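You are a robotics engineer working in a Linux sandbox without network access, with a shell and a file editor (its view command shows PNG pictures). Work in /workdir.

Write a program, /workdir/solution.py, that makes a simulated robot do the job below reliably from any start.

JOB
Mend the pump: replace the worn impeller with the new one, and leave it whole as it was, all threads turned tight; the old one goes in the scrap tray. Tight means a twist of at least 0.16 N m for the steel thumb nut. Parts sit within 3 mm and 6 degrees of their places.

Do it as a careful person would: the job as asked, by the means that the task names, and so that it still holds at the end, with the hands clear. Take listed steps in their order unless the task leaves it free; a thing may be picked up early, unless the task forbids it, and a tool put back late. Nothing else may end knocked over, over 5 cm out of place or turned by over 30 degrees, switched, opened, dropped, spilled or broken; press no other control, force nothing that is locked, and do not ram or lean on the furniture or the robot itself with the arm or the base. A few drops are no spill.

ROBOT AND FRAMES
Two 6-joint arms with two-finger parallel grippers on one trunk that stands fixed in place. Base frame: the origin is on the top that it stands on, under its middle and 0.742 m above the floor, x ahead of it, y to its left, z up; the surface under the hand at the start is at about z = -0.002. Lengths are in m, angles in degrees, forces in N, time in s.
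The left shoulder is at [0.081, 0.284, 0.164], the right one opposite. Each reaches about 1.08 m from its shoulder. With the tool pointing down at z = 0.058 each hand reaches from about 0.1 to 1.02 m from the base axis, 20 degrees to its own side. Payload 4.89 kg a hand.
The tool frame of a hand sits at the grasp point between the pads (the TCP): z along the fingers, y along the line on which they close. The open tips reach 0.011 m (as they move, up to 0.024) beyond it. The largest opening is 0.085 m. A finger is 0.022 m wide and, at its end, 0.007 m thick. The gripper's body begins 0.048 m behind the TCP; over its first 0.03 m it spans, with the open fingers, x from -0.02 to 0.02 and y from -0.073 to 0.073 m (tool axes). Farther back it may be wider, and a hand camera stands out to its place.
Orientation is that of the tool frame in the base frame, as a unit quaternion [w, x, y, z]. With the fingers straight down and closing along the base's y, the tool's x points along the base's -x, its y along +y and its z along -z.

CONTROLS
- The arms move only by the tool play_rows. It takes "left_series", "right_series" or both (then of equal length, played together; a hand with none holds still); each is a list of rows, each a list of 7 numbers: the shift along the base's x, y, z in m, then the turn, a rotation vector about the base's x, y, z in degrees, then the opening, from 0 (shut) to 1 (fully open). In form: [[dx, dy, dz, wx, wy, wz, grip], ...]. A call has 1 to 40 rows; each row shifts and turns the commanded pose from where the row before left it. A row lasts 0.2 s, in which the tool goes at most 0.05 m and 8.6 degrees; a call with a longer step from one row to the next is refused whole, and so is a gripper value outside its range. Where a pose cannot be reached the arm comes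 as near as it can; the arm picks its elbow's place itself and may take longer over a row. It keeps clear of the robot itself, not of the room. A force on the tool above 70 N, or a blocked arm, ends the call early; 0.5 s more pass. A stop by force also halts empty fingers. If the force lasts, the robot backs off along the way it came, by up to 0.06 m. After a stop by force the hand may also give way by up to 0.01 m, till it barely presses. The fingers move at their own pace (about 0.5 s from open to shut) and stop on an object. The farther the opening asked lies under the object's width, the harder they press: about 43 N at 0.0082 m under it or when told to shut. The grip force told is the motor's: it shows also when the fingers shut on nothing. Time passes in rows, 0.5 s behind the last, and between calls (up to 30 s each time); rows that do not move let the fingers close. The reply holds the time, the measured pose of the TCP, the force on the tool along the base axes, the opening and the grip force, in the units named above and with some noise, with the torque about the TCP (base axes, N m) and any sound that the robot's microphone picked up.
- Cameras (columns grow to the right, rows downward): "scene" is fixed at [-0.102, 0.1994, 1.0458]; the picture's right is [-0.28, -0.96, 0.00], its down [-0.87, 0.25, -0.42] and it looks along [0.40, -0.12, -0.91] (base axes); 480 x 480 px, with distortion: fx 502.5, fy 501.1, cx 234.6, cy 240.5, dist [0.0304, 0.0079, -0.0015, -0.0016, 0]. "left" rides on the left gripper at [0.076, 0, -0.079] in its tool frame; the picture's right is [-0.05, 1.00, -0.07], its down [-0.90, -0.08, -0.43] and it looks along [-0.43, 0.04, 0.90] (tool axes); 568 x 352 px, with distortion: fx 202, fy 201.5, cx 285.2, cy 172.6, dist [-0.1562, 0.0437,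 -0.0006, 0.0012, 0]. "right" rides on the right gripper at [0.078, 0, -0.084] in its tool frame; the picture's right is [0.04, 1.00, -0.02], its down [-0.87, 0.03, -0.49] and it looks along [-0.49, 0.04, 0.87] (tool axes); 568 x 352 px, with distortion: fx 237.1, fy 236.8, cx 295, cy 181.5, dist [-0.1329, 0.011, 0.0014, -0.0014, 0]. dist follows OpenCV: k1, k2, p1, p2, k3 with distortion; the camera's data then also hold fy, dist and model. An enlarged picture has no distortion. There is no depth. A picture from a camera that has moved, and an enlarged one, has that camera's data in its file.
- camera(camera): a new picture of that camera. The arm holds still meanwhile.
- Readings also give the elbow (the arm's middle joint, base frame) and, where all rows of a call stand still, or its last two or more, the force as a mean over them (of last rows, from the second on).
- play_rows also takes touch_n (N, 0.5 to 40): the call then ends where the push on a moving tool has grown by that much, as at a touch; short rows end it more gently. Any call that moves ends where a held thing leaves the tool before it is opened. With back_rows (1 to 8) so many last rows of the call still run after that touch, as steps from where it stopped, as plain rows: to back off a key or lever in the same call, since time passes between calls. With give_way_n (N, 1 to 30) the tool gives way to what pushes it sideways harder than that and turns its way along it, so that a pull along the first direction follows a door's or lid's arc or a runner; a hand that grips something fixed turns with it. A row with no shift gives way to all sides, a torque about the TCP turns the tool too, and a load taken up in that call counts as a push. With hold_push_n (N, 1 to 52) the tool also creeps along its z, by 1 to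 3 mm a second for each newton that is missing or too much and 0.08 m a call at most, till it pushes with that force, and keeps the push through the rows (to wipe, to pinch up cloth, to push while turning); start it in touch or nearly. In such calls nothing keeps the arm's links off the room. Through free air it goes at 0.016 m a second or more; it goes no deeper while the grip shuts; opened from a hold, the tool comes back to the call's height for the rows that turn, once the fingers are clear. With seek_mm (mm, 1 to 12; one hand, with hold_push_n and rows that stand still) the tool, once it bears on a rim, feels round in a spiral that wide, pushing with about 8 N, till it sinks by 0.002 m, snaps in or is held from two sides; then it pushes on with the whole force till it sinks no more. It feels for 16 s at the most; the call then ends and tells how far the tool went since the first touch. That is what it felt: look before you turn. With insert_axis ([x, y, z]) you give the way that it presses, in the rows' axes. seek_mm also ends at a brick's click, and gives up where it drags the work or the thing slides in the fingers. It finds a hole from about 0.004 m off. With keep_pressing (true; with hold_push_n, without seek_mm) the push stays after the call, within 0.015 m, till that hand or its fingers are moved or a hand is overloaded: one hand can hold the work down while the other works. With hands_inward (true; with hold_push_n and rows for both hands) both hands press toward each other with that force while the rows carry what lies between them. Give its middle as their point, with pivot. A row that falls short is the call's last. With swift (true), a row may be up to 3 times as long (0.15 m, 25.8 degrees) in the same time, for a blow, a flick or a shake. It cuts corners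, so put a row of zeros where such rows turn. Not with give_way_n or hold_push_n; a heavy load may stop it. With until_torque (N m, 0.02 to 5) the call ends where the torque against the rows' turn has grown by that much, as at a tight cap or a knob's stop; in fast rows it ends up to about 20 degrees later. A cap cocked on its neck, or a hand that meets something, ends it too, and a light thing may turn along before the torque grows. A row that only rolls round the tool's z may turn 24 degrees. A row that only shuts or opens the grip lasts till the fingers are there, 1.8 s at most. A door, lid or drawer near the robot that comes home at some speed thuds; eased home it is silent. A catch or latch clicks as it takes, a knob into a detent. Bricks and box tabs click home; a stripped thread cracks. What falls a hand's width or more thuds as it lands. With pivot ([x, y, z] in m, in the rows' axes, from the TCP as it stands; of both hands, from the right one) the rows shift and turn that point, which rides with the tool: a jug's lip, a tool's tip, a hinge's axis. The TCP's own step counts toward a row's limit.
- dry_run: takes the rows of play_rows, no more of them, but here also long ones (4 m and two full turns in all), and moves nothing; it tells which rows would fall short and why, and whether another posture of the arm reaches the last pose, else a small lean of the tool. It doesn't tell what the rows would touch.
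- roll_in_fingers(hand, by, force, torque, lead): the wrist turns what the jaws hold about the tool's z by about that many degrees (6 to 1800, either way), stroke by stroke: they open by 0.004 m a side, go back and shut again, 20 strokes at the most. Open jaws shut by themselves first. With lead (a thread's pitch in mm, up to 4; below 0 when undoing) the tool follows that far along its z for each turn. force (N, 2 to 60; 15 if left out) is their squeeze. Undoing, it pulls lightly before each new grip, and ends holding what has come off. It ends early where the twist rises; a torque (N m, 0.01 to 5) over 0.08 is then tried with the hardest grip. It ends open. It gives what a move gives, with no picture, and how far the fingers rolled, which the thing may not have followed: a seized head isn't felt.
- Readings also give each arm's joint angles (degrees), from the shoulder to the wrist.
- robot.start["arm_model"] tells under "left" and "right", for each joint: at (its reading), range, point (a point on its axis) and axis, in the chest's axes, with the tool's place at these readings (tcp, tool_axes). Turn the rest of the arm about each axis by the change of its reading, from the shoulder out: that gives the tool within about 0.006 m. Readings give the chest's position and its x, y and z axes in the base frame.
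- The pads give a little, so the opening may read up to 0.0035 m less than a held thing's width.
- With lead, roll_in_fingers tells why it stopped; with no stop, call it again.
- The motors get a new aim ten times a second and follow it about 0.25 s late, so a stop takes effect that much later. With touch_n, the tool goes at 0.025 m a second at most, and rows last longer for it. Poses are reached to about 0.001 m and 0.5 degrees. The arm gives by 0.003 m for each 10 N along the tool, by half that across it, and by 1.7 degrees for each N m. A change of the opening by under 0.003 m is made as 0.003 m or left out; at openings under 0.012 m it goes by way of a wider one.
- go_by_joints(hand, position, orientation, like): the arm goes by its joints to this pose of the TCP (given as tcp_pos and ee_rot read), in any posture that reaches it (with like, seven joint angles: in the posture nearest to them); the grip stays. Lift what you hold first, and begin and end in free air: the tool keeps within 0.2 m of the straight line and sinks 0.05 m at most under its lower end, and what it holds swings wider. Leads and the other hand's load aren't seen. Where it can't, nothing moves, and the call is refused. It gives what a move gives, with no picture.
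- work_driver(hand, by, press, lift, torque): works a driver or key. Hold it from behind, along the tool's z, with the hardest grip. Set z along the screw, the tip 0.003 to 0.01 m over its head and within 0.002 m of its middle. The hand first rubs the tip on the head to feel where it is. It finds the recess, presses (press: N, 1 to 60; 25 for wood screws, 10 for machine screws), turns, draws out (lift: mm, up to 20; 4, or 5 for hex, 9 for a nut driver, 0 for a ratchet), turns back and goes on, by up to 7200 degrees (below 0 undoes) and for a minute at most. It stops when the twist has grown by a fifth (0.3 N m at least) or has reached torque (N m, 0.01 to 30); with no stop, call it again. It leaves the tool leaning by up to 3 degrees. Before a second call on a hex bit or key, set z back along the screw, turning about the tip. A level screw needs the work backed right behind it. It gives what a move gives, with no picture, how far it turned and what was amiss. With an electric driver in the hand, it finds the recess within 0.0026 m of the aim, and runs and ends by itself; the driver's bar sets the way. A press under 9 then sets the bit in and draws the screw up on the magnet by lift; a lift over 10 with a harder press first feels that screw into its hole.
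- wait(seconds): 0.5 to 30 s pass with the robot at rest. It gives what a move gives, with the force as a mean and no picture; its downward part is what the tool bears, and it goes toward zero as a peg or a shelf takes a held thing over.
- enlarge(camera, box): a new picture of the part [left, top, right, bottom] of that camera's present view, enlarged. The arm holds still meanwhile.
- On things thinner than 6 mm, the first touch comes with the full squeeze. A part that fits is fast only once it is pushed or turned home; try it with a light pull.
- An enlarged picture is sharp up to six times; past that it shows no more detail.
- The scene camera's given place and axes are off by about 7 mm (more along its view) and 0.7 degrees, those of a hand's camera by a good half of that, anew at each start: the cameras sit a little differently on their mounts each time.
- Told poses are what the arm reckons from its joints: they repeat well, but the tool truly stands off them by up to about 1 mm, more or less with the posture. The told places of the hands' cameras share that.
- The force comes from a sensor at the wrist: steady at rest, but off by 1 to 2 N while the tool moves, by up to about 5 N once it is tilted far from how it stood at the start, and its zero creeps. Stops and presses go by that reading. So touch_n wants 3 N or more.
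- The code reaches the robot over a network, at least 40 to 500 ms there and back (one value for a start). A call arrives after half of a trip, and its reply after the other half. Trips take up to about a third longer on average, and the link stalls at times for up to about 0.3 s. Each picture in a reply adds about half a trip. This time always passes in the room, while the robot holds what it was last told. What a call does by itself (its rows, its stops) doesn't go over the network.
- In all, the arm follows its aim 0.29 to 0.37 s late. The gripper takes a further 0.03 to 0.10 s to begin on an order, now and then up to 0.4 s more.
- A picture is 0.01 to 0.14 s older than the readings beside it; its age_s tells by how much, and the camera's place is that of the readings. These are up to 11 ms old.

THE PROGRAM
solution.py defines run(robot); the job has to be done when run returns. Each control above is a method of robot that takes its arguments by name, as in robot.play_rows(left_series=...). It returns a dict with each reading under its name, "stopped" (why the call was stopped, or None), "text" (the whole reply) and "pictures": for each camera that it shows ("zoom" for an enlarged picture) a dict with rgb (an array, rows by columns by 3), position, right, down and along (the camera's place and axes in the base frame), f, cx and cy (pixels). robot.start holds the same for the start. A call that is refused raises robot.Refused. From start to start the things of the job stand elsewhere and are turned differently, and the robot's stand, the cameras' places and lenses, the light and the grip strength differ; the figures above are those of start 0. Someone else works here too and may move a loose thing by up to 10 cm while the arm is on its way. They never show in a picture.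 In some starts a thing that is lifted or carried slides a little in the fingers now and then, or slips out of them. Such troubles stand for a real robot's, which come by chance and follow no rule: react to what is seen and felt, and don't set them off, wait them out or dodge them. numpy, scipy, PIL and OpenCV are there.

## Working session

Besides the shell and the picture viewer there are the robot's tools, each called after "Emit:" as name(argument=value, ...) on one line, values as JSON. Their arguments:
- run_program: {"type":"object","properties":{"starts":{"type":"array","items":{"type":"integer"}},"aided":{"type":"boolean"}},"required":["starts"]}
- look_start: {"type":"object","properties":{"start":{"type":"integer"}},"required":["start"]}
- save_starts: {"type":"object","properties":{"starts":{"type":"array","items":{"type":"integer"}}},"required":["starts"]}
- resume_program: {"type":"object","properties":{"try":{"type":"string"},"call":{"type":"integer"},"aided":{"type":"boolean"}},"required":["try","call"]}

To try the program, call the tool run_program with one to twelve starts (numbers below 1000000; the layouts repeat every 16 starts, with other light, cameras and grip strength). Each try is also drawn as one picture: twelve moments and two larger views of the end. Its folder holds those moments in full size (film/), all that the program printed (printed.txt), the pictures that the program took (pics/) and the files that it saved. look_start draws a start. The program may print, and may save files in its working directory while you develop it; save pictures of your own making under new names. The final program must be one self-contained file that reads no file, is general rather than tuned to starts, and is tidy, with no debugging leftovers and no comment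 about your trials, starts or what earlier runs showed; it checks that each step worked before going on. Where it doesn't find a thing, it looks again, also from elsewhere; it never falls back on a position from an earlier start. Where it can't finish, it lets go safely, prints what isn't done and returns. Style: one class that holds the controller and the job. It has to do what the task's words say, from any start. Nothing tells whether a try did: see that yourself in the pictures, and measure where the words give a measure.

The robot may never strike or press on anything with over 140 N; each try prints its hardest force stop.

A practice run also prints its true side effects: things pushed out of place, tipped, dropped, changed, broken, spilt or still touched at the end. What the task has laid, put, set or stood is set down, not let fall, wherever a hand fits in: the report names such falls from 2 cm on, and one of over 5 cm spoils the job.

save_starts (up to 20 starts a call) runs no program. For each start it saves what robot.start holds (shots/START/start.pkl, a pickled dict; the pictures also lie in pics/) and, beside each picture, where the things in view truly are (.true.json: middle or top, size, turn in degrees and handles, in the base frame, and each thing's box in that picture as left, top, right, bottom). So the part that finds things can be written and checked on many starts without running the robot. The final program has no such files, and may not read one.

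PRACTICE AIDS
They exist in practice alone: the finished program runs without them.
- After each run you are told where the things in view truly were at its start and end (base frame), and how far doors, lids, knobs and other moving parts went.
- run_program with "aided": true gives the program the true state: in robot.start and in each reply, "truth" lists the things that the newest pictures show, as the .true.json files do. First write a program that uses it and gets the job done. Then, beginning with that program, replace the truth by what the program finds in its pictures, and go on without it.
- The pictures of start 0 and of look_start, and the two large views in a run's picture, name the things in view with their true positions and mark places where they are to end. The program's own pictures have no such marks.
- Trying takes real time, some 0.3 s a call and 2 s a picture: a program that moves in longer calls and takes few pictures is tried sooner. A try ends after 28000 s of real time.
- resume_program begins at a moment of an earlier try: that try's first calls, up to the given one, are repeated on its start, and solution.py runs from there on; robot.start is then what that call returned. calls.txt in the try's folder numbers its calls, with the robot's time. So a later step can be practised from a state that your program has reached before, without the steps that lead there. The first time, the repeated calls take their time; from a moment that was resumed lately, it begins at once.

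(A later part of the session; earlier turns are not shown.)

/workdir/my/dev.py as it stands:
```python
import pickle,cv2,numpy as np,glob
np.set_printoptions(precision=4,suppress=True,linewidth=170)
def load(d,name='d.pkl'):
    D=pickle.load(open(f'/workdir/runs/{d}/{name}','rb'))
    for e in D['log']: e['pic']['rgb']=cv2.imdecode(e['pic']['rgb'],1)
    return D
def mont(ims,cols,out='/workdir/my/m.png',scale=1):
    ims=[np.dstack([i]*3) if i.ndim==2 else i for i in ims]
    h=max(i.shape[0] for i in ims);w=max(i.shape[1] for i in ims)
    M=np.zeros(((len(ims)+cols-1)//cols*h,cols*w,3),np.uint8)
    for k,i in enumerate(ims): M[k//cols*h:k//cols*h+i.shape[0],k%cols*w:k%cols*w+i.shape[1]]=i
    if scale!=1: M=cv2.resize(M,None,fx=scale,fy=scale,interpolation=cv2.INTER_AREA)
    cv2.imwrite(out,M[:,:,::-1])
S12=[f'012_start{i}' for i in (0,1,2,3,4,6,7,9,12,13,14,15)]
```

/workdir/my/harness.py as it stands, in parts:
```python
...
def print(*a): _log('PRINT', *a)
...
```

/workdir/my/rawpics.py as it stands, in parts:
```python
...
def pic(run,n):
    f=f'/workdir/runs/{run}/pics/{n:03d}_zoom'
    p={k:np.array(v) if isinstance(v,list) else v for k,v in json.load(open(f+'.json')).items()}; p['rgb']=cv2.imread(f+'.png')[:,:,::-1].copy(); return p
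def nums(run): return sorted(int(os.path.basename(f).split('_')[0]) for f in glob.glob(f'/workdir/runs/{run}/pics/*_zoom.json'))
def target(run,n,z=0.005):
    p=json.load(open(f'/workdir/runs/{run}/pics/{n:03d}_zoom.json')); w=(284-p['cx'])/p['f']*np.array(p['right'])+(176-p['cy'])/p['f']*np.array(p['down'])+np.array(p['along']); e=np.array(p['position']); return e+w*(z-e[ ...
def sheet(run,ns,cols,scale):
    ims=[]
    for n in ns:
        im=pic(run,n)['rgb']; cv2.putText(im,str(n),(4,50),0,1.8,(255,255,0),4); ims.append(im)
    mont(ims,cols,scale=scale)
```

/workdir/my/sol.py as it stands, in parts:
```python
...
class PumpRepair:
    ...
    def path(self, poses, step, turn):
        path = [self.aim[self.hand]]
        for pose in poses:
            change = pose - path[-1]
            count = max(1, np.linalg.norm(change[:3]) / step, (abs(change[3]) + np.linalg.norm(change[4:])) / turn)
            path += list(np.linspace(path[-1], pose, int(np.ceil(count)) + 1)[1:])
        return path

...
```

```bash
cd /workdir && sed -n 1300,1690p solution.py
```

```text
        square = sorted((self.grip_pose(part, top, yaw) for yaw in self.yaws(part.yaw + 90, part.flats, near)),
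                        key=lambda pose: not self.free_view(heights, pose, top))
        awkward = (self.grip_pose(part, top + shift * bearing(yaw), yaw, nod)
                   for nod, shift, yaw in product(NODS, PAD_SHIFTS, self.yaws(part.yaw, 10)))
        for poses, margins in ((square, (0.012, 0.006, 0.003)), (awkward, (0.006, 0.003, 0))):
            yield from self.workable(list(filter(holds, poses)), part, margins)

    def cannot_get_at(self, part):
        """Breaks the step off, so that a loose part beside this one is moved away or the other hand tries."""
        self.in_way = next((other for other in self.parts if other is not part and other.place == "bench"
                            and apart(other.top, part.top) < other.radius + part.span + 0.02), None)
        if self.in_way:
            raise LookupError(f"the {self.in_way.name} is in the way of the {part.name}")
        self.hand_over(f"the {part.name} is out of reach")

    def pick_up(self, part, near=None):
        """Takes a part that has just been found on the bench; tells whether it is held squarely."""
        pose = next(self.grips(part, near), None)
        if pose is None:
            self.cannot_get_at(part)
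        above = self.reach_round(part, pose)
        in_sight = self.free_view(self.obstacles(0.006, part), pose, part.top)
        face = in_sight and self.face_of(part, part.top, 0.004)
        if face:
            part.top = meeting_point(part.rays + [face.ray])
        self.close_on(part, 0.84 * part.width)
        self.now_holding(part)
        self.move(above, step=0.012)
        return in_sight and not part.nod and abs(part.offset[0]) < 0.003 and part.pinch > part.width - 0.003

    def turning_grips(self, part, middle, axis):
        """Poses for taking a fallen part, each with the nod that then sets it most upright; the best first."""
        tilt, heights, grips = 0 if part.worn else np.degrees(np.arccos(axis[2])), self.obstacles(0, part), []
        waist = middle + axis * (part.height / 2 - 0.0065)
        for yaw, nod, shift in product(self.yaws(angle_of(axis), 18), NODS, PAD_SHIFTS):
            skew, end = abs(bearing(yaw + 90) @ axis), nod
            if skew < 0.35:
                end = np.clip(nod + np.copysign(tilt, bearing(yaw) @ axis), min(NODS), max(NODS))
            elif part.height > part.width:
                continue
            pose = pose_at(waist, yaw, nod)
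            pose = shifted(pose, axes_of(pose) @ [shift + 0.01 * np.sin(np.radians(nod)) * abs(axis[2]), 0,
                                                  0.0045 - tip_reach(part.width)])
            lift = max(0.0025 - self.clearance(heights, pose, part.width), 0)
            if lift < 0.002 + 0.005 * abs(axis[2]) and self.comes_out(pose, part):
                cost = max(tilt - abs(end - nod), 10) + 0.1 * abs(nod) + 0.05 * abs(end) + 30 * skew
                grips.append((cost + 40 * bool(shift) + 100 * (0.35 < skew < 0.96), shifted(pose, UP * lift), end))
        return [grip[1:] for grip in sorted(grips, key=lambda grip: grip[0])]

    def stand_up(self, part, middle, axis):
        """Takes a fallen part as it lies and sets it down, turned toward upright; a worn one goes in the tray."""
        grips = self.turning_grips(part, middle, axis)
        pose = next(self.workable([grip[0] for grip in grips], part, (0.003, 0)), None)
        if pose is None:
            self.cannot_get_at(part)
        self.fumbled.append(middle)
        above = self.reach_round(part, pose)
        self.close_on(part, 0.8 * min(part.width, part.height))
        self.fumbled.clear()
        self.held, part.place, part.pinch, part.twist = part, "hand", self.opening(), 0.0
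        part.offset = held_middle = axes_of(pose).T @ (middle - pose[:3])
        self.draw_out(above, "lost", touch_n=20)
        for part.nod in next(grip[1] for grip in grips if grip[0] is pose) * np.array([1, 0.8, 0.5, 0]):
            up = axes_of(pose_at(pose[:3], pose[3], part.nod))[2]
            upright = np.clip(up @ axes_of(pose).T @ axis, -1, 1)
            bottom = part.height / 2 * abs(upright) + part.span * np.sqrt(1 - upright ** 2)
            fingertips = ((held_middle - hand_points(round(part.pinch, 3))) @ up).max() + 0.002
            part.offset = held_middle + up * (part.height - max(bottom, fingertips))
            if self.parking(part) is not None:
                break
        if part.worn:
            self.set_down(self.tray_pose(part), "lost")
        else:
            self.put_aside(shared=True)
        part.place = "lost"

    def draw_out(self, pose, place, **options):
        """Lifts the held part slowly to a pose, and leaves it in its place if it sticks there."""
        part = self.held
        if self.play(pose, step=0.002, **options):
            self.relax()
            self.let_go(place, slid_to)
            raise LookupError(f"the {part.name} does not come loose")

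    def parking(self, part, shared=False):
        """A pose at which this hand can stand a part on the bare bench, or None."""
        free = self.bare & (self.obstacles(0, part)[..., 0] < self.bench + 0.001)
        free &= apart(CELLS, self.axis) > 0.085 * self.scale
        room = ndimage.distance_transform_edt(free) * CELL - part.radius
        handy = (room > 0.012) & (CELLS[..., 0] > 0.1) & (np.abs(CELLS[..., 1]) < 0.42)
        for hand in SIDE if shared else [self.hand]:
            handy &= apart(CELLS, self.base[hand]) > 0.25
            handy &= (SIDE[hand] * CELLS[..., 1] > -0.1) | (CELLS[..., 0] > 0.22)
        cramped = np.maximum((0.06 if shared else 0.033) - room, 0)
        cost = np.where(handy, apart(CELLS, self.home(part)) + 8 * cramped, np.inf)[::5, ::5].ravel()
        spots = cells_at(self.bench + part.height + 0.003)[::5, ::5].reshape(-1, 3)
        spots = spots[np.argsort(cost)[:min(np.isfinite(cost).sum(), 150)]]
        yaws = sorted(self.yaws(self.outward(60), 30)[:8], key=lambda yaw: abs(yaw - self.aim[self.hand][3]))
        poses = [self.holding_pose(spot, yaw) if self.held else self.grip_pose(part, spot, yaw)
                 for spot in spots for yaw in yaws]
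        return next(self.workable(poses, part, (0.018, 0.009)), None)

    def set_down(self, pose, place):
        """Lowers the held part till it stands, and lets go of it."""
        part = self.held
        self.descend(pose, part, 0.012)
        if not self.lower(pose[2] - 0.014, 4):
            raise RuntimeError(f"there is nothing under the {part.name} to stand it on")
        self.let_go(place)
        part.top = at_height(part.top, self.bench + part.height + (TRAY_FLOOR if place == "tray" else 0))

    def put_aside(self, shared=False):
        pose = self.parking(self.held, shared)
        if pose is None and shared:
            pose = self.parking(self.held)
        if pose is None:
            raise RuntimeError(f"there is no room to set the {self.held.name} down")
        self.set_down(pose, "bench")

    def tray_pose(self, part):
        """A pose at which this hand can stand a part in the tray, leaning it if it must."""
        if not self.tray:
            self.survey(0.04)
        if not self.tray:
            self.hand_over("the scrap tray cannot be found")
        middle = at_height(self.tray[0], self.bench + TRAY_FLOOR + part.height)
        poses = []
        for lean, share, yaw in product((0, 12, -12, 24), (0, 0.5, -0.5, 1, -1), self.yaws(self.tray[1], 90)):
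            spare = TRAY_HALF[round((yaw - self.tray[1]) / 90) % 2] - part.radius - 0.009
            top = middle + share * spare * bearing(yaw) + UP * 0.012 * abs(np.radians(lean))
            poses.append(self.holding_pose(top, yaw, lean) if self.held else self.grip_pose(part, top, yaw, lean))
        pose = next(self.workable(poses, part, (0.003, 0)), None)
        if pose is None:
            self.hand_over("the scrap tray is out of reach")
        return pose

    # ------------------------------------------------------------ taking the pump apart

    def sweep(self):
        """The yaws between which the wrist rolls a nut, with the camera turned away from the trunk."""
        return sorted([self.outward(48), self.outward(205)])

    def check_turning_room(self, nut):
        low, high = (self.grip_pose(nut, self.home(nut), yaw) for yaw in self.sweep())
        if not self.reaches(low, high):
            self.hand_over(f"the {nut.name}'s stud is out of reach")

    def roll(self, nut, way, force, torque):
        reply = self.call("roll_in_fingers", hand=self.hand, by=way * 1800, force=force, torque=torque,
                          lead=way * THREAD_PITCH_MM)
        self.aim[self.hand], self.jaws[self.hand] = self.pose(), self.opening()
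        if self.opening() < 0.8 * nut.width:
            nut.place = "lost"
            self.grip(nut.width + 2 * FINGER_GAP)
            raise LookupError(f"the {nut.name} is not between the fingers")
        return reply["stopped"] or ""

    def unscrew(self, nut):
        self.check_turning_room(nut)
        pose = self.grip_pose(nut, at_height(self.home(nut), nut.top[2]), self.sweep()[0])
        self.reach_round(nut, pose)
        for _ in range(7):
            if "come off" in self.roll(nut, -1, 30, 0.8):
                self.jaws[self.hand] = 0
                nut.top = at_height(pose[:3], nut.top[2]) + self.pose()[:3] - pose[:3]
                self.now_holding(nut)
                self.play(shifted(self.aim[self.hand], UP * 0.02), step=0.003)
                return
            self.settle(at_height(pose, min(self.pose()[2], pose[2] + THREAD_LENGTH)))
        raise LookupError(f"the {nut.name} does not come off")

    def pull_off(self, part):
        """Grips a part of the pump, with the fingers between the studs, and draws it straight up."""
        part.top = at_height(self.home(part), part.top[2])
        self.reach_round(part, self.first_in_reach(
            [self.grip_pose(part, part.top, yaw) for yaw in self.yaws(self.pump_yaw, 60)], part))
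        self.close_on(part, 0.84 * part.width)
        self.now_holding(part)
        self.draw_out(shifted(self.aim[self.hand], UP * 0.04), "pump")

    def remove(self, part):
        """Takes a part off the pump and stands it on the bench."""
        if part.place == "lost":
            self.find(part)
        if part.place == "pump":
            if self.parking(part) is None:
                self.hand_over(f"there is no room to set the {part.name} down")
            (self.unscrew if part.kind == "nut" else self.pull_off)(part)
        if part.place == "hand":
            self.put_aside()

    def scrap(self, part):
        """Takes the worn impeller off the pump and stands it in the tray."""
        if part.place in ("lost", "bench"):
            self.find(part)
        if part.place == "tray":
            return
        if part.place == "pump":
            self.tray_pose(part)
            self.pull_off(part)
        elif part.place == "bench":
            self.pick_up(part)
        self.set_down(self.tray_pose(part), "tray")
        picture = self.look(part.top, 0.06)
        around = part.top - UP * part.height + (part.radius + 0.004) * bearing(self.pose()[3] + np.arange(-60, 60.0))
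        if np.median(sample(redness(picture), picture, around[None])) < 0.4:
            part.place = "lost"
            raise LookupError(f"the {part.name} is not in the tray")

    # ------------------------------------------------------------ building it up

    def fetch(self, part, near=None):
        """Takes a part squarely in the hand; tells whether it is held, and not on the pump already."""
        if part.place in ("lost", "bench"):
            self.find(part)
        if part.place == "bench" and not self.pick_up(part, near):
            self.put_aside(shared=True)
            raise LookupError(f"the {part.name} cannot be gripped squarely")
        return part.place == "hand"

    def slip_over(self, part, tip, yaws, push):
        """Guides the held part over its shaft or studs, which it meets with its top at tip, and pushes it down."""
        home = self.home(part)
        yaw = self.first_in_reach([self.holding_pose(home, yaw) for yaw in yaws], part)[3]
        self.travel(self.holding_pose(at_height(home, tip + 0.014), yaw))
        if not self.still_square(part):
            self.put_aside()
            raise LookupError(f"the {part.name} has slid in the fingers")
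        if part.kind == "housing":
            yaw -= self.ear_error(part)
        entry, seated = (self.holding_pose(top, yaw) for top in (at_height(home, tip), home))
        self.settle(shifted(entry, UP * 0.004), 0.0003, step=0.003)
        self.lower(seated[2] - 0.004, 5, step=0.0008)
        self.feed(seated[2] - 0.002, push)
        if self.pose()[2] > entry[2] - 0.003:
            self.play(still=10, hold_push_n=push, seek_mm=3)
            self.relax()
            self.feed(seated[2] - 0.002, push)
        if self.pose()[2] > entry[2] - 0.003:
            self.play(shifted(entry, UP * 0.012), step=0.002)
            self.put_aside()
            raise LookupError(f"the {part.name} does not go on")

    def press_home(self, part, opening):
        """Presses on a part's top with the fingertips, and feels how high it then sits."""
        home = self.home(part)
        pose = self.first_in_reach([pose_at(home + UP * (tip_reach(opening) + 0.03), yaw)
                                    for yaw in self.yaws(self.pump_yaw, 60)], part)
        self.travel(pose)
        self.grip(opening)
        self.settle(pose)
        if self.lower(pose[2] - 0.036, 5, step=0.002):
            self.feed(pose[2] - 0.036, PRESS_N)
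            self.move(at_height(pose, self.pose()[2] + 0.005), step=0.005)
            self.lower(pose[2] - 0.036, 5)
        part.top = at_height(home, self.pose()[2] - tip_reach(opening))
        self.move(pose, step=0.01)
        self.check_seat(part, part.top[2] > home[2] - 0.003)

    def check_seat(self, part, present):
        """Makes sure that a part was found on its seat; if it sits too high, it is taken off again."""
        if not present:
            part.place = "lost"
            raise LookupError(f"the {part.name} is not on the pump")
        if part.top[2] > self.home(part)[2] + SEAT_SLACK and not (part.kind == "cap" and self.snapped):
            self.remove(part)
            raise LookupError(f"the {part.name} does not go home")

    def fit_impeller(self, part):
        if self.fetch(part):
            self.slip_over(part, self.height(SHAFT_TOP) + part.height, self.yaws(self.pump_yaw, 60), 38)
            self.let_go("pump")
        self.press_home(part, 0.0095)

    def fit_cap(self, part, impeller):
        if self.fetch(part):
            self.snapped = False
            self.slip_over(part, self.height(SHAFT_TOP) + part.height, self.yaws(self.pump_yaw, 60), 12)
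            self.let_go("pump")
        self.press_home(part, 0.002)
        if not self.snapped and part.top[2] - part.seat > impeller.top[2] - impeller.seat + 0.0005:
            raise LookupError(f"the {part.name} does not snap on")

    def fit_housing(self, part):
        if self.fetch(part):
            self.slip_over(part, self.height(STUD_TOP + EAR_DEPTH + EAR_THICKNESS),
                           self.yaws(self.pump_yaw - part.twist, 360), 15)
            self.let_go("pump")
        self.check_seat(part, self.on_seat(part))

    def ear_error(self, part):
        """How much farther the held housing is turned than was thought, by its hole nearest the camera."""
        top, ear = self.held_top(), self.pose()[3] + wrap(part.twist, 120)
        guess = top + self.scale * (STUD_CIRCLE * bearing(ear) - UP * EAR_DEPTH)
        hole = find_face(self.look(guess, 0.012), guess, EAR_HOLE, self.scale, 0.005, 0.15)
        return wrap(angle_of(hole.centre - top) - ear) if hole.score > 0.4 else 0.0

    def fit_nut(self, nut):
        self.check_turning_room(nut)
        if self.fetch(nut, self.sweep()[1]):
            self.slip_over(nut, self.height(STUD_TOP) + nut.height, self.sweep()[1:], 6)
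            nut.top, nut.place, self.held = self.held_top(), "pump", None
        else:
            self.reach_round(nut, self.grip_pose(nut, at_height(self.home(nut), nut.top[2]), self.sweep()[1]))
        self.tighten(nut)
        self.check_seat(nut, self.on_seat(nut))

    def tighten(self, nut):
        pose = self.grip_pose(nut, self.home(nut), self.sweep()[1])
        for _ in range(6):
            if "torque asked" in self.roll(nut, 1, 20, TIGHT_NM):
                self.move(shifted(self.pose(), UP * 0.03), step=0.012)
                return
            self.settle(at_height(pose, max(self.pose()[2], pose[2])))
        raise LookupError(f"the {nut.name} does not tighten")

    # ------------------------------------------------------------ the job

    def make_way(self):
        """Empties the hand, and stands a loose part that has been in the way elsewhere."""
        self.back_out()
        part, self.in_way = self.in_way, None
        if part:
            self.find(part)
            self.pick_up(part)
        if self.held:
            self.put_aside()

    def attempt(self, step, *arguments):
        """Does a step, with the right hand if it can; after a mishap anew, with the other hand if that recurs."""
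        if self.hand != "right" and ("right" in self.measured or not self.measured):
            self.change_hand()
        mishaps = []
        while len(mishaps) < 12:
            try:
                self.make_way()
                if len(mishaps) > 1 and mishaps[-1] == mishaps[-2] and OTHER[self.hand] in self.measured:
                    self.change_hand()
                return step(*arguments)
            except LookupError as trouble:
                mishaps.append((str(trouble), self.hand))
        raise RuntimeError(mishaps[-1][0])

    def steps(self):
        """The steps of the job in their order, each with what it achieves."""
        housing = self.attempt(self.measure_pump)
        nuts = [self.add_part(f"{name} thumb nut", "nut", stud=stud)
                for stud, name in enumerate(("first", "second", "third"))]
        cap = self.add_part("shaft cap", "cap")
        worn = self.add_part("worn impeller", "impeller", worn=True)
        new = self.add_part("new impeller", "impeller", "unseen")
        return [("finding", self.find, new),
                *(("taking off", self.remove, part) for part in (*nuts, housing, cap)),
                ("scrapping", self.scrap, worn), ("fitting", self.fit_impeller, new),
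                ("fitting", self.fit_cap, cap, new), ("fitting", self.fit_housing, housing),
                *(("tightening", self.fit_nut, nut) for nut in nuts)]

    def withdraw(self):
        """Sets down what the hand still holds, and takes it clear of the work."""
        with suppress(*self.troubles):
            if self.held:
                self.put_aside()
        if self.held:
            part, self.held = self.held, None
            self.lower(self.bench, 5, step=0.004)
            self.grip(part.width + 2 * FINGER_GAP)
        with suppress(*self.troubles):
            self.stand_back()

    def mend(self):
        steps = []
        try:
            steps = self.steps()
            while steps:
                self.attempt(*steps[0][1:])
                steps.pop(0)
            print("The pump is mended.")
        except self.troubles as trouble:
            undone = ", ".join(f"{doing} the {part.name}" for doing, _, part, *_ in steps) or "the whole repair"
            print(f"Stopped, as {trouble}. Not done: {undone}.")
        self.withdraw()


def run(robot):
    PumpRepair(robot).mend()
```

```bash
cd /workdir && ls runs/043_start143 && head -5 runs/043_start143/calls.txt | cut -c1-250 && for s in $(seq 136 147); do echo -n "$s: "; awk '{print $0}' runs/043_start$s/calls.txt | grep -oE "play_rows|dry_run|enlarge|roll_in_fingers|camera" | sort | uniq -c | tr '\n' ' '; echo; done; grep roll_in runs/043_start143/calls.txt | cut -c1-300
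```

```text
calls.txt
film
film.png
pics
printed.txt
solution.py
1 2.7 s play_rows
2 3.0 s dry_run
3 8.1 s play_rows
4 8.4 s enlarge
5 8.9 s dry_run
136:     135 dry_run     109 enlarge     353 play_rows      15 roll_in_fingers 
137:     125 dry_run     103 enlarge     366 play_rows      14 roll_in_fingers 
138:     126 dry_run     106 enlarge     389 play_rows      17 roll_in_fingers 
139:     164 dry_run     100 enlarge     333 play_rows      14 roll_in_fingers 
140:     156 dry_run     125 enlarge     407 play_rows      14 roll_in_fingers 
141:     119 dry_run     100 enlarge     355 play_rows      14 roll_in_fingers 
142:     119 dry_run     100 enlarge     371 play_rows      15 roll_in_fingers 
143:     982 dry_run     166 enlarge     454 play_rows      14 roll_in_fingers 
144:     127 dry_run     104 enlarge     355 play_rows      13 roll_in_fingers 
145:     119 dry_run     100 enlarge     354 play_rows      15 roll_in_fingers 
146:     151 dry_run     120 enlarge     416 play_rows      13 roll_in_fingers 
147:     225 dry_run     104 enlarge     354 play_rows      15 roll_in_fingers 
168 246.6 s roll_in_fingers
171 318.5 s roll_in_fingers
174 334.0 s roll_in_fingers
191 428.5 s roll_in_fingers
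194 501.4 s roll_in_fingers
197 517.0 s roll_in_fingers
213 610.8 s roll_in_fingers
217 667.9 s roll_in_fingers
1499 1907.8 s roll_in_fingers
1502 1958.0 s roll_in_fingers
1546 2087.2 s roll_in_fingers
1550 2136.0 s roll_in_fingers
1603 2275.2 s roll_in_fingers
1606 2322.8 s roll_in_fingers
```

View /workdir/runs/043_start143/film.png

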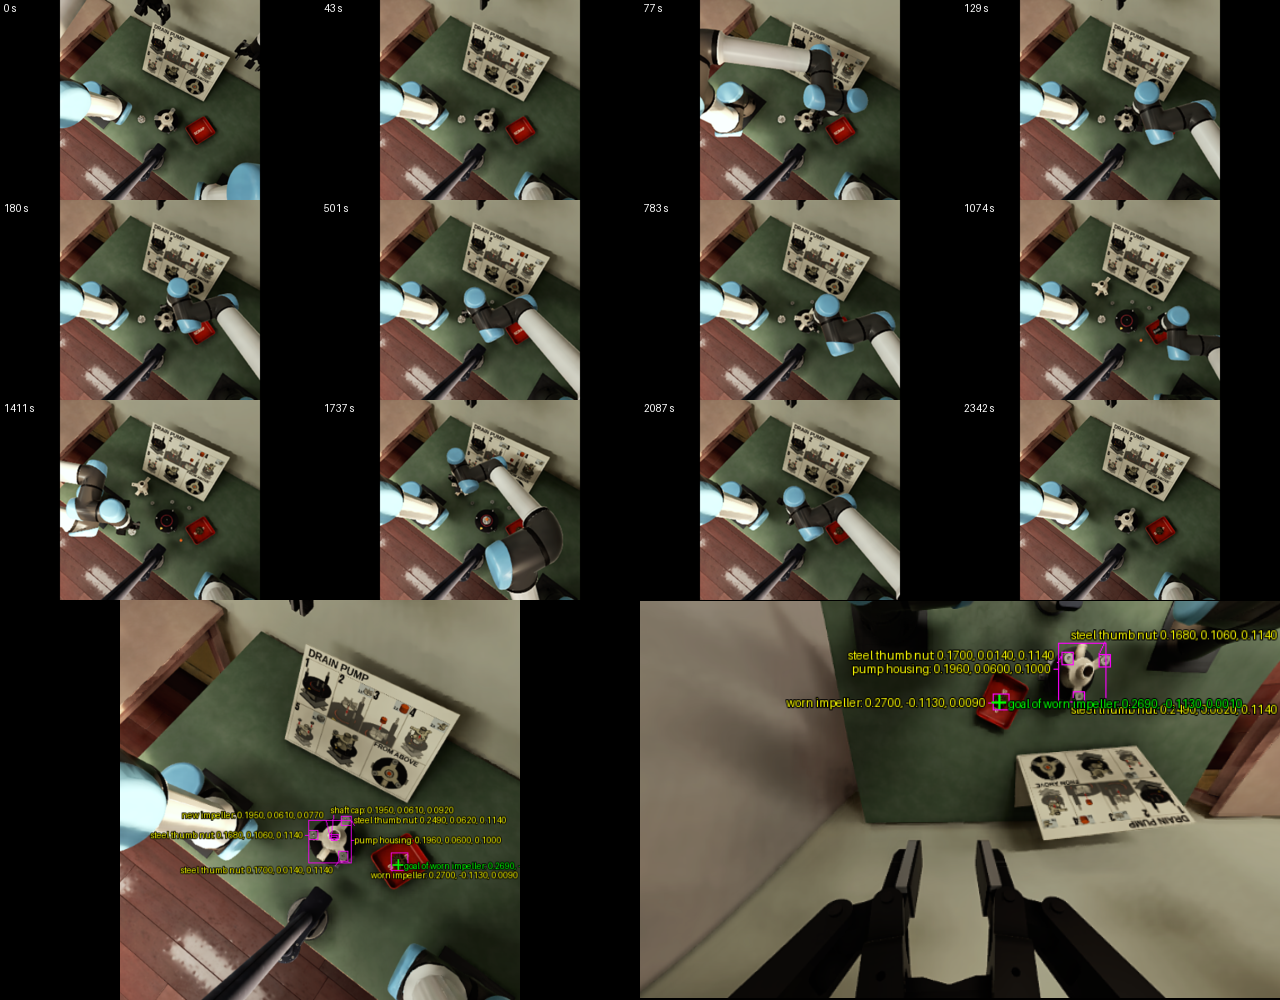

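View /workdir/runs/043_start139/film.png

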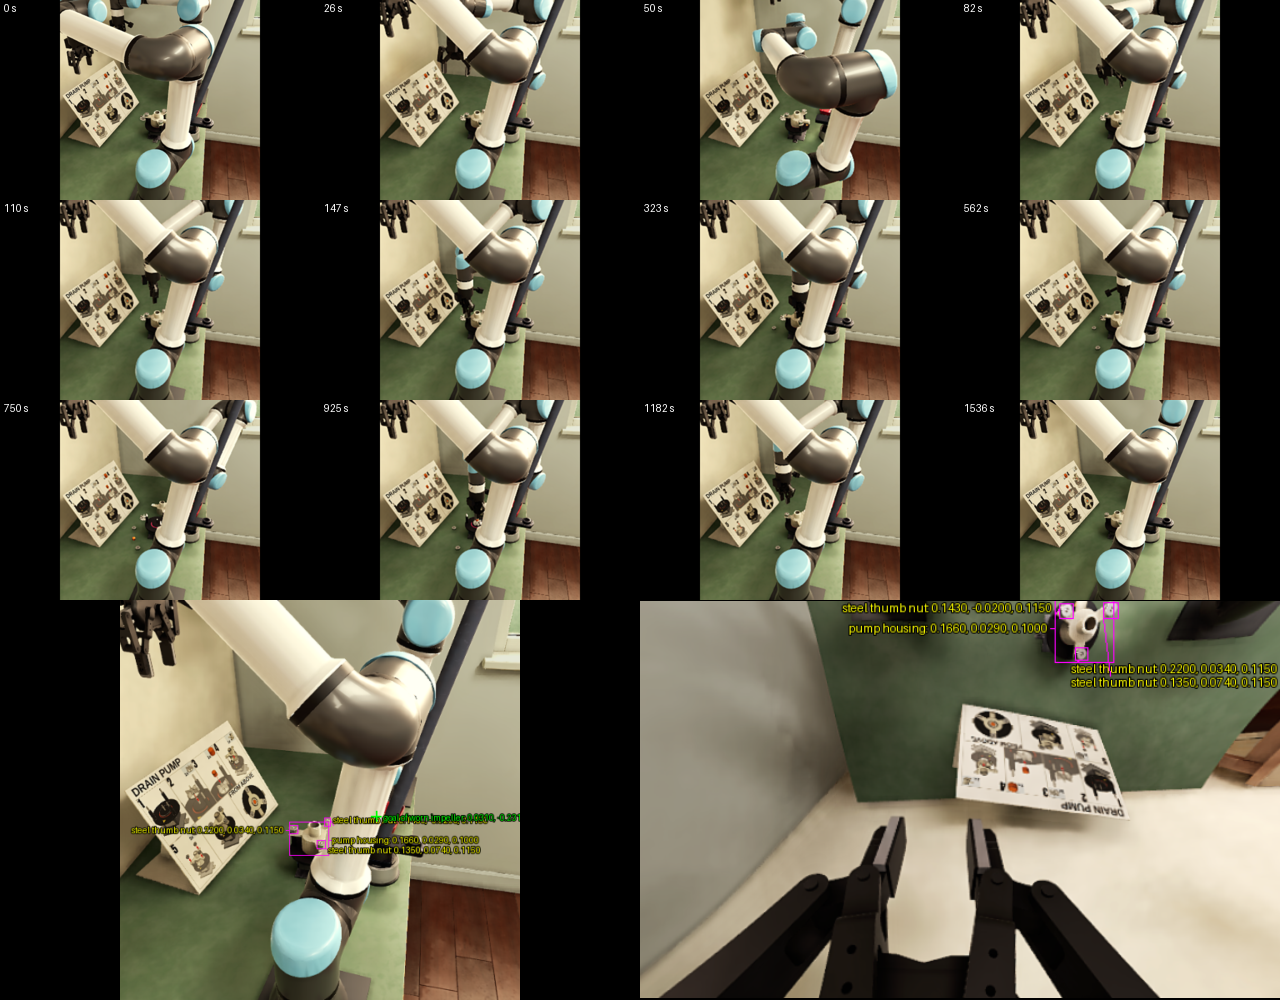

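View /workdir/runs/043_start147/film.png

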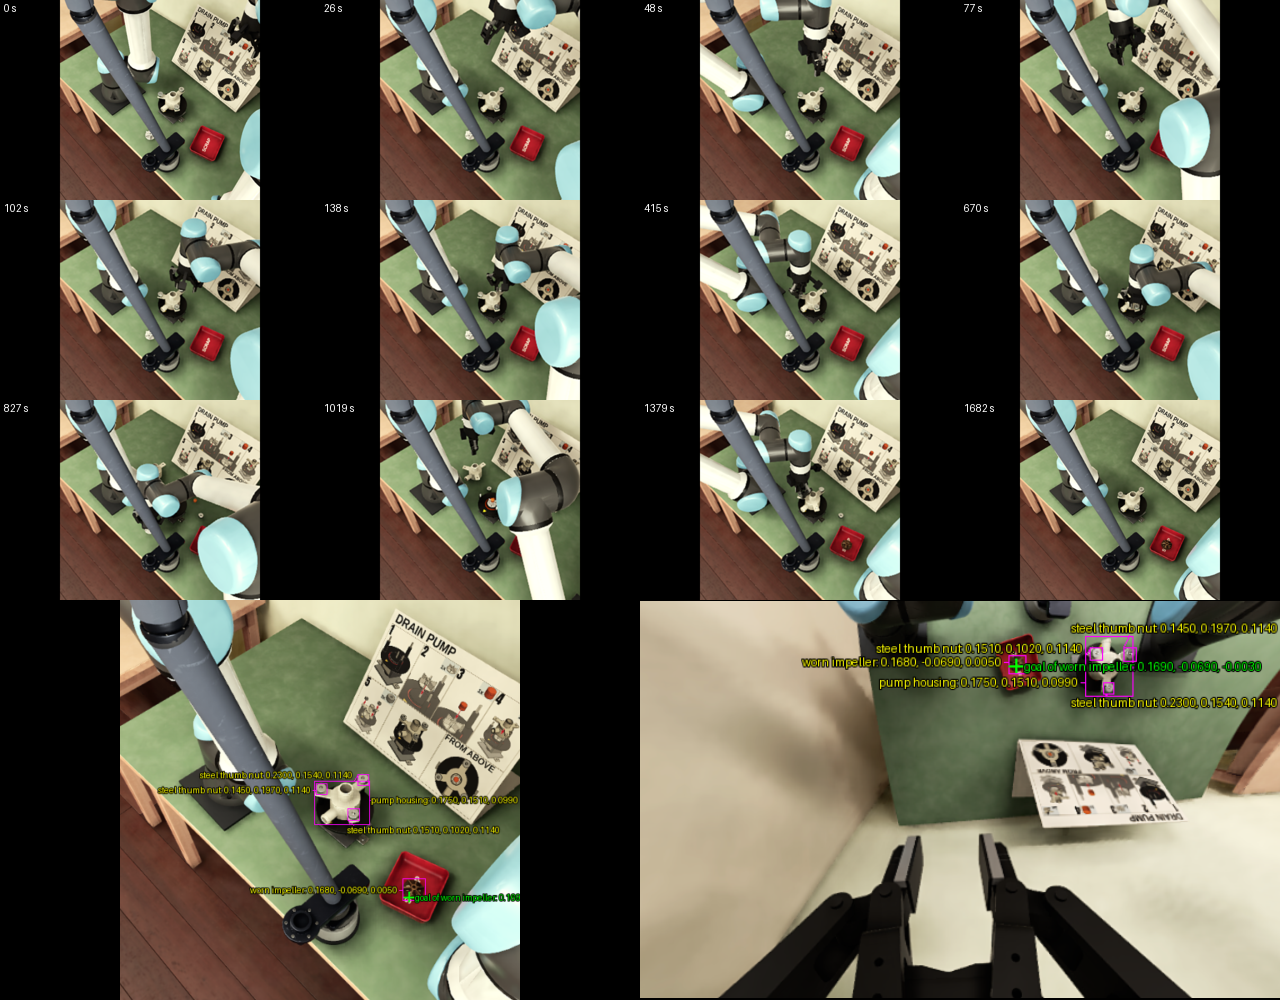

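```bash
cd /workdir && cmp solution.py my/sol.py && cmp solution.py runs/043_start147/solution.py && echo same; cat my/rawpics.py; ls runs/043_start140/pics | head -8; ls runs/043_start140/film
```

```text
same
import sys; sys.path.insert(0,'/workdir/my')
from dev import *
import json,os
def pic(run,n):
    f=f'/workdir/runs/{run}/pics/{n:03d}_zoom'
    p={k:np.array(v) if isinstance(v,list) else v for k,v in json.load(open(f+'.json')).items()}; p['rgb']=cv2.imread(f+'.png')[:,:,::-1].copy(); return p
def nums(run): return sorted(int(os.path.basename(f).split('_')[0]) for f in glob.glob(f'/workdir/runs/{run}/pics/*_zoom.json'))
def target(run,n,z=0.005):
    p=json.load(open(f'/workdir/runs/{run}/pics/{n:03d}_zoom.json')); w=(284-p['cx'])/p['f']*np.array(p['right'])+(176-p['cy'])/p['f']*np.array(p['down'])+np.array(p['along']); e=np.array(p['position']); return e+w*(z-e[2])/w[2],e
def sheet(run,ns,cols,scale):
    ims=[]
    for n in ns:
        im=pic(run,n)['rgb']; cv2.putText(im,str(n),(4,50),0,1.8,(255,255,0),4); ims.append(im)
    mont(ims,cols,scale=scale)
000_left.json
000_left.png
000_right.json
000_right.png
000_scene.json
000_scene.png
005_zoom.json
005_zoom.png
00_0s.png
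01_29s.png
02_65s.png
03_90s.png
04_116s.png
05_149s.png
06_435s.png
07_686s.png
08_847s.png
09_1044s.png
10_1544s.png
11_1833s.png
```

```bash
cd /workdir && cat > /tmp/c.py <<'E'
import sys; sys.path.insert(0,'/workdir/my')
from rawpics import *
run='043_start139'
ns=[n for n in nums(run) if n>150 and np.linalg.norm(target(run,n)[0][:2]-[0.031,-0.231])<0.08]
print(ns)
sheet(run,ns,2,1.0)
for s in range(136,148):
    run=f'043_start{s}'
    # survey pictures (camera high) after the start-up
    hi=[n for n in nums(run) if n>140 and target(run,n)[1][2]>0.45]
    print(s,'late survey pictures',hi)
for s in (140,146):
    run=f'043_start{s}'
    print(s,[(n,np.round(target(run,n)[0][:2],2).tolist(),round(target(run,n)[1][2],2)) for n in nums(run) if n>150])
E
python3 /tmp/c.py
```

```text
[322]
136 late survey pictures []
137 late survey pictures []
138 late survey pictures []
139 late survey pictures []
140 late survey pictures [555, 558, 561, 564, 567, 570, 573, 576]
141 late survey pictures []
142 late survey pictures []
143 late survey pictures [306, 309, 312, 315, 318, 321, 324, 327, 687, 690, 693, 696, 699, 702, 705, 708]
144 late survey pictures []
145 late survey pictures []
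146 late survey pictures [528, 531, 534, 537, 540, 543, 546, 549]
147 late survey pictures []
140 [(151, [0.32, -0.09], np.float64(0.25)), (170, [0.16, 0.05], np.float64(0.22)), (198, [0.09, 0.08], np.float64(0.22)), (221, [0.08, -0.0], np.float64(0.22)), (237, [0.23, 0.13], np.float64(0.22)), (271, [0.22, 0.12], np.float64(0.18)), (279, [0.14, -0.16], np.float64(0.15)), (283, [0.33, -0.09], np.float64(0.25)), (286, [0.32, -0.09], np.float64(0.25)), (297, [0.33, -0.09], np.float64(0.1)), (299, [0.33, -0.09], np.float64(0.1)), (304, [0.24, 0.14], np.float64(0.21)), (372, [0.31, 0.02], np.float64(0.25)), (375, [0.3, 0.01], np.float64(0.25)), (382, [0.31, 0.01], np.float64(0.1)), (433, [0.32, 0.3], np.float64(0.25)), (436, [0.32, 0.3], np.float64(0.25)), (445, [0.33, 0.31], np.float64(0.15)), (447, [0.33, 0.31], np.float64(0.15)), (452, [0.27, 0.11], np.float64(0.25)), (463, [0.32, 0.3], np.float64(0.25)), (466, [0.32, 0.3], np.float64(0.25)), (474, [0.33, 0.31], np.float64(0.15)), (476, [0.33, 0.31], np.float64(0.15)), (481, [0.27, 0.11], np.float64(0.25)), (482, [0.21, 0.01], np.float64(0.25)), (505, [0.17, 0.09], np.float64(0.31)), (508, [0.21, 0.1], np.float64(0.31)), (513, [0.32, 0.1], np.float64(0.25)), (516, [0.32, 0.1], np.float64(0.25)), (524, [0.32, 0.1], np.float64(0.1)), (532, [0.32, 0.1], np.float64(0.25)), (535, [0.31, 0.1], np.float64(0.25)), (540, [0.32, 0.1], np.float64(0.25)), (544, [0.33, 0.1], np.float64(0.26)), (547, [0.31, 0.09], np.float64(0.26)), (551, [0.33, 0.1], np.float64(0.26)), (555, [0.3, -0.49], np.float64(0.48)), (558, [0.22, -0.28], np.float64(0.48)), (561, [0.19, -0.18], np.float64(0.48)), (564, [0.25, -0.05], np.float64(0.48)), (567, [0.19, 0.05], np.float64(0.48)), (570, [0.25, 0.12], np.float64(0.48)), (573, [0.21, 0.28], np.float64(0.48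)), (576, [0.3, 0.41], np.float64(0.48)), (580, [0.32, 0.01], np.float64(0.26)), (583, [0.31, -0.0], np.float64(0.26)), (588, [0.32, 0.01], np.float64(0.26)), (592, [0.32, 0.01], np.float64(0.26)), (595, [0.31, 0.0], np.float64(0.26)), (604, [0.31, 0.01], np.float64(0.1)), (606, [0.31, 0.01], np.float64(0.1)), (611, [0.15, 0.04], np.float64(0.24)), (639, [0.21, 0.1], np.float64(0.29)), (642, [0.27, 0.11], np.float64(0.29)), (647, [0.25, 0.21], np.float64(0.25)), (650, [0.24, 0.2], np.float64(0.25)), (657, [0.24, 0.21], np.float64(0.1)), (659, [0.24, 0.21], np.float64(0.1)), (664, [0.06, 0.1], np.float64(0.24)), (692, [0.13, 0.15], np.float64(0.29)), (696, [0.19, 0.16], np.float64(0.29)), (701, [0.23, -0.05], np.float64(0.25)), (704, [0.22, -0.05], np.float64(0.25)), (712, [0.23, -0.05], np.float64(0.11)), (714, [0.23, -0.05], np.float64(0.11)), (719, [0.07, -0.0], np.float64(0.24)), (745, [0.13, 0.06], np.float64(0.29)), (748, [0.19, 0.07], np.float64(0.29))]
146 [(167, [0.09, 0.03], np.float64(0.23)), (190, [0.07, -0.04], np.float64(0.22)), (212, [0.15, 0.02], np.float64(0.22)), (228, [0.27, 0.1], np.float64(0.22)), (265, [0.25, 0.09], np.float64(0.18)), (274, [0.14, -0.17], np.float64(0.15)), (278, [0.31, -0.07], np.float64(0.24)), (281, [0.31, -0.07], np.float64(0.24)), (289, [0.31, -0.06], np.float64(0.11)), (291, [0.31, -0.06], np.float64(0.11)), (296, [0.27, 0.11], np.float64(0.22)), (365, [0.32, 0.09], np.float64(0.24)), (369, [0.32, 0.09], np.float64(0.24)), (376, [0.32, 0.09], np.float64(0.11)), (432, [0.28, 0.28], np.float64(0.24)), (435, [0.29, 0.28], np.float64(0.24)), (443, [0.32, 0.28], np.float64(0.15)), (445, [0.32, 0.28], np.float64(0.15)), (450, [0.31, 0.07], np.float64(0.25)), (451, [0.22, -0.03], np.float64(0.25)), (477, [0.17, 0.06], np.float64(0.31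)), (480, [0.23, 0.07], np.float64(0.31)), (485, [0.23, 0.18], np.float64(0.24)), (488, [0.23, 0.18], np.float64(0.24)), (497, [0.22, 0.18], np.float64(0.11)), (505, [0.23, 0.18], np.float64(0.24)), (508, [0.23, 0.18], np.float64(0.24)), (512, [0.23, 0.18], np.float64(0.24)), (516, [0.23, 0.18], np.float64(0.25)), (520, [0.22, 0.17], np.float64(0.25)), (524, [0.23, 0.18], np.float64(0.25)), (528, [0.3, -0.48], np.float64(0.48)), (531, [0.22, -0.27], np.float64(0.48)), (534, [0.2, -0.17], np.float64(0.48)), (537, [0.25, -0.05], np.float64(0.48)), (540, [0.2, 0.05], np.float64(0.48)), (543, [0.25, 0.13], np.float64(0.48)), (546, [0.22, 0.28], np.float64(0.48)), (549, [0.3, 0.42], np.float64(0.48)), (553, [0.24, 0.23], np.float64(0.25)), (556, [0.23, 0.23], np.float64(0.25)), (562, [0.23, 0.23], np.float64(0.25)), (567, [0.23, 0.23], np.float64(0.25)), (570, [0.23, 0.23], np.float64(0.26)), (579, [0.22, 0.23], np.float64(0.11)), (581, [0.22, 0.23], np.float64(0.11)), (586, [0.07, 0.05], np.float64(0.24)), (627, [0.14, 0.12], np.float64(0.29)), (631, [0.21, 0.13], np.float64(0.29)), (636, [0.12, -0.06], np.float64(0.24)), (639, [0.12, -0.06], np.float64(0.24)), (646, [0.12, -0.05], np.float64(0.11)), (648, [0.12, -0.05], np.float64(0.11)), (653, [0.06, -0.04], np.float64(0.25)), (685, [0.13, 0.03], np.float64(0.29)), (688, [0.2, 0.04], np.float64(0.29)), (694, [0.33, 0.03], np.float64(0.24)), (697, [0.33, 0.03], np.float64(0.24)), (706, [0.32, 0.03], np.float64(0.11)), (708, [0.32, 0.03], np.float64(0.11)), (713, [0.14, 0.0], np.float64(0.24)), (741, [0.21, 0.07], np.float64(0.29)), (744, [0.28, 0.08], np.float64(0.29))]
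```

View /workdir/my/m.png

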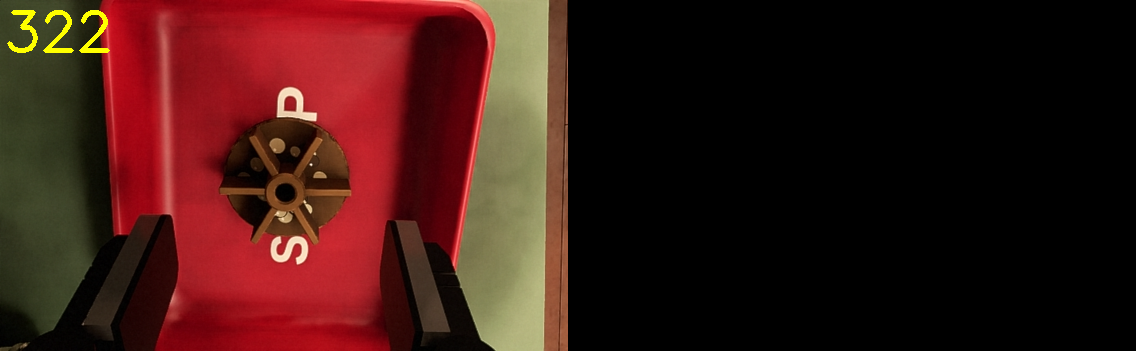

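```bash
cd /workdir && cat > /tmp/c.py <<'E'
import sys; sys.path.insert(0,'/workdir/my')
from rawpics import *
ims=[]
r='043_start143'
a=[n for n in nums(r) if n<306][-8:]+[n for n in nums(r) if 327<n<687]+[n for n in nums(r) if n>708][:12]
print([(n,np.round(target(r,n)[0][:2],2).tolist(),float(round(target(r,n)[1][2],2))) for n in a])
items=[(140,n) for n in (447,452,516,524,532,595)]+[(146,n) for n in (485,488,497,505,567,570)]+[(143,n) for n in a]
for s,n in items:
    im=pic(f'043_start{s}',n)['rgb']; cv2.putText(im,f'{s}/{n}',(4,50),0,1.6,(255,255,0),4); ims.append(im)
mont(ims,6,scale=0.4)
E
python3 /tmp/c.py
```

```text
[(274, [0.2, 0.06], 0.31), (279, [0.17, 0.01], 0.31), (283, [0.12, 0.04], 0.32), (286, [0.2, 0.06], 0.32), (290, [0.17, 0.01], 0.32), (294, [0.16, -0.05], 0.26), (297, [0.15, -0.05], 0.26), (301, [0.16, -0.05], 0.26), (331, [0.2, -0.02], 0.26), (335, [0.2, -0.02], 0.26), (339, [0.2, -0.02], 0.26), (343, [0.16, 0.12], 0.26), (346, [0.12, 0.07], 0.26), (350, [0.13, 0.07], 0.26), (354, [0.12, 0.07], 0.26), (358, [0.33, -0.16], 0.26), (361, [0.33, -0.16], 0.26), (365, [0.33, -0.16], 0.26), (420, [0.13, -0.08], 0.26), (423, [0.12, -0.08], 0.26), (427, [0.13, -0.08], 0.26), (448, [0.35, -0.0], 0.26), (451, [0.34, -0.0], 0.26), (456, [0.35, 0.0], 0.26), (460, [0.35, 0.01], 0.26), (463, [0.34, 0.01], 0.26), (474, [0.25, 0.13], 0.22), (506, [0.23, 0.12], 0.18), (515, [0.27, -0.12], 0.16), (524, [0.13, 0.19], 0.25), (539, [0.13, 0.19], 0.25), (606, [0.13, 0.2], 0.11), (634, [0.13, 0.19], 0.25), (637, [0.13, 0.19], 0.25), (640, [0.13, 0.19], 0.25), (645, [0.13, 0.18], 0.27), (658, [0.13, 0.18], 0.27), (662, [0.13, 0.19], 0.27), (665, [0.14, 0.18], 0.27), (678, [0.12, 0.18], 0.27), (682, [0.13, 0.18], 0.27), (732, [0.04, 0.19], 0.27), (735, [0.04, 0.19], 0.27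), (753, [0.04, 0.19], 0.27), (757, [0.05, 0.19], 0.27), (1135, [0.05, 0.19], 0.25), (1138, [0.04, 0.19], 0.25), (1319, [0.04, 0.19], 0.12), (1321, [0.04, 0.19], 0.12), (1332, [0.34, 0.2], 0.25), (1335, [0.33, 0.2], 0.25), (1342, [0.33, 0.2], 0.11), (1344, [0.33, 0.2], 0.11)]
```

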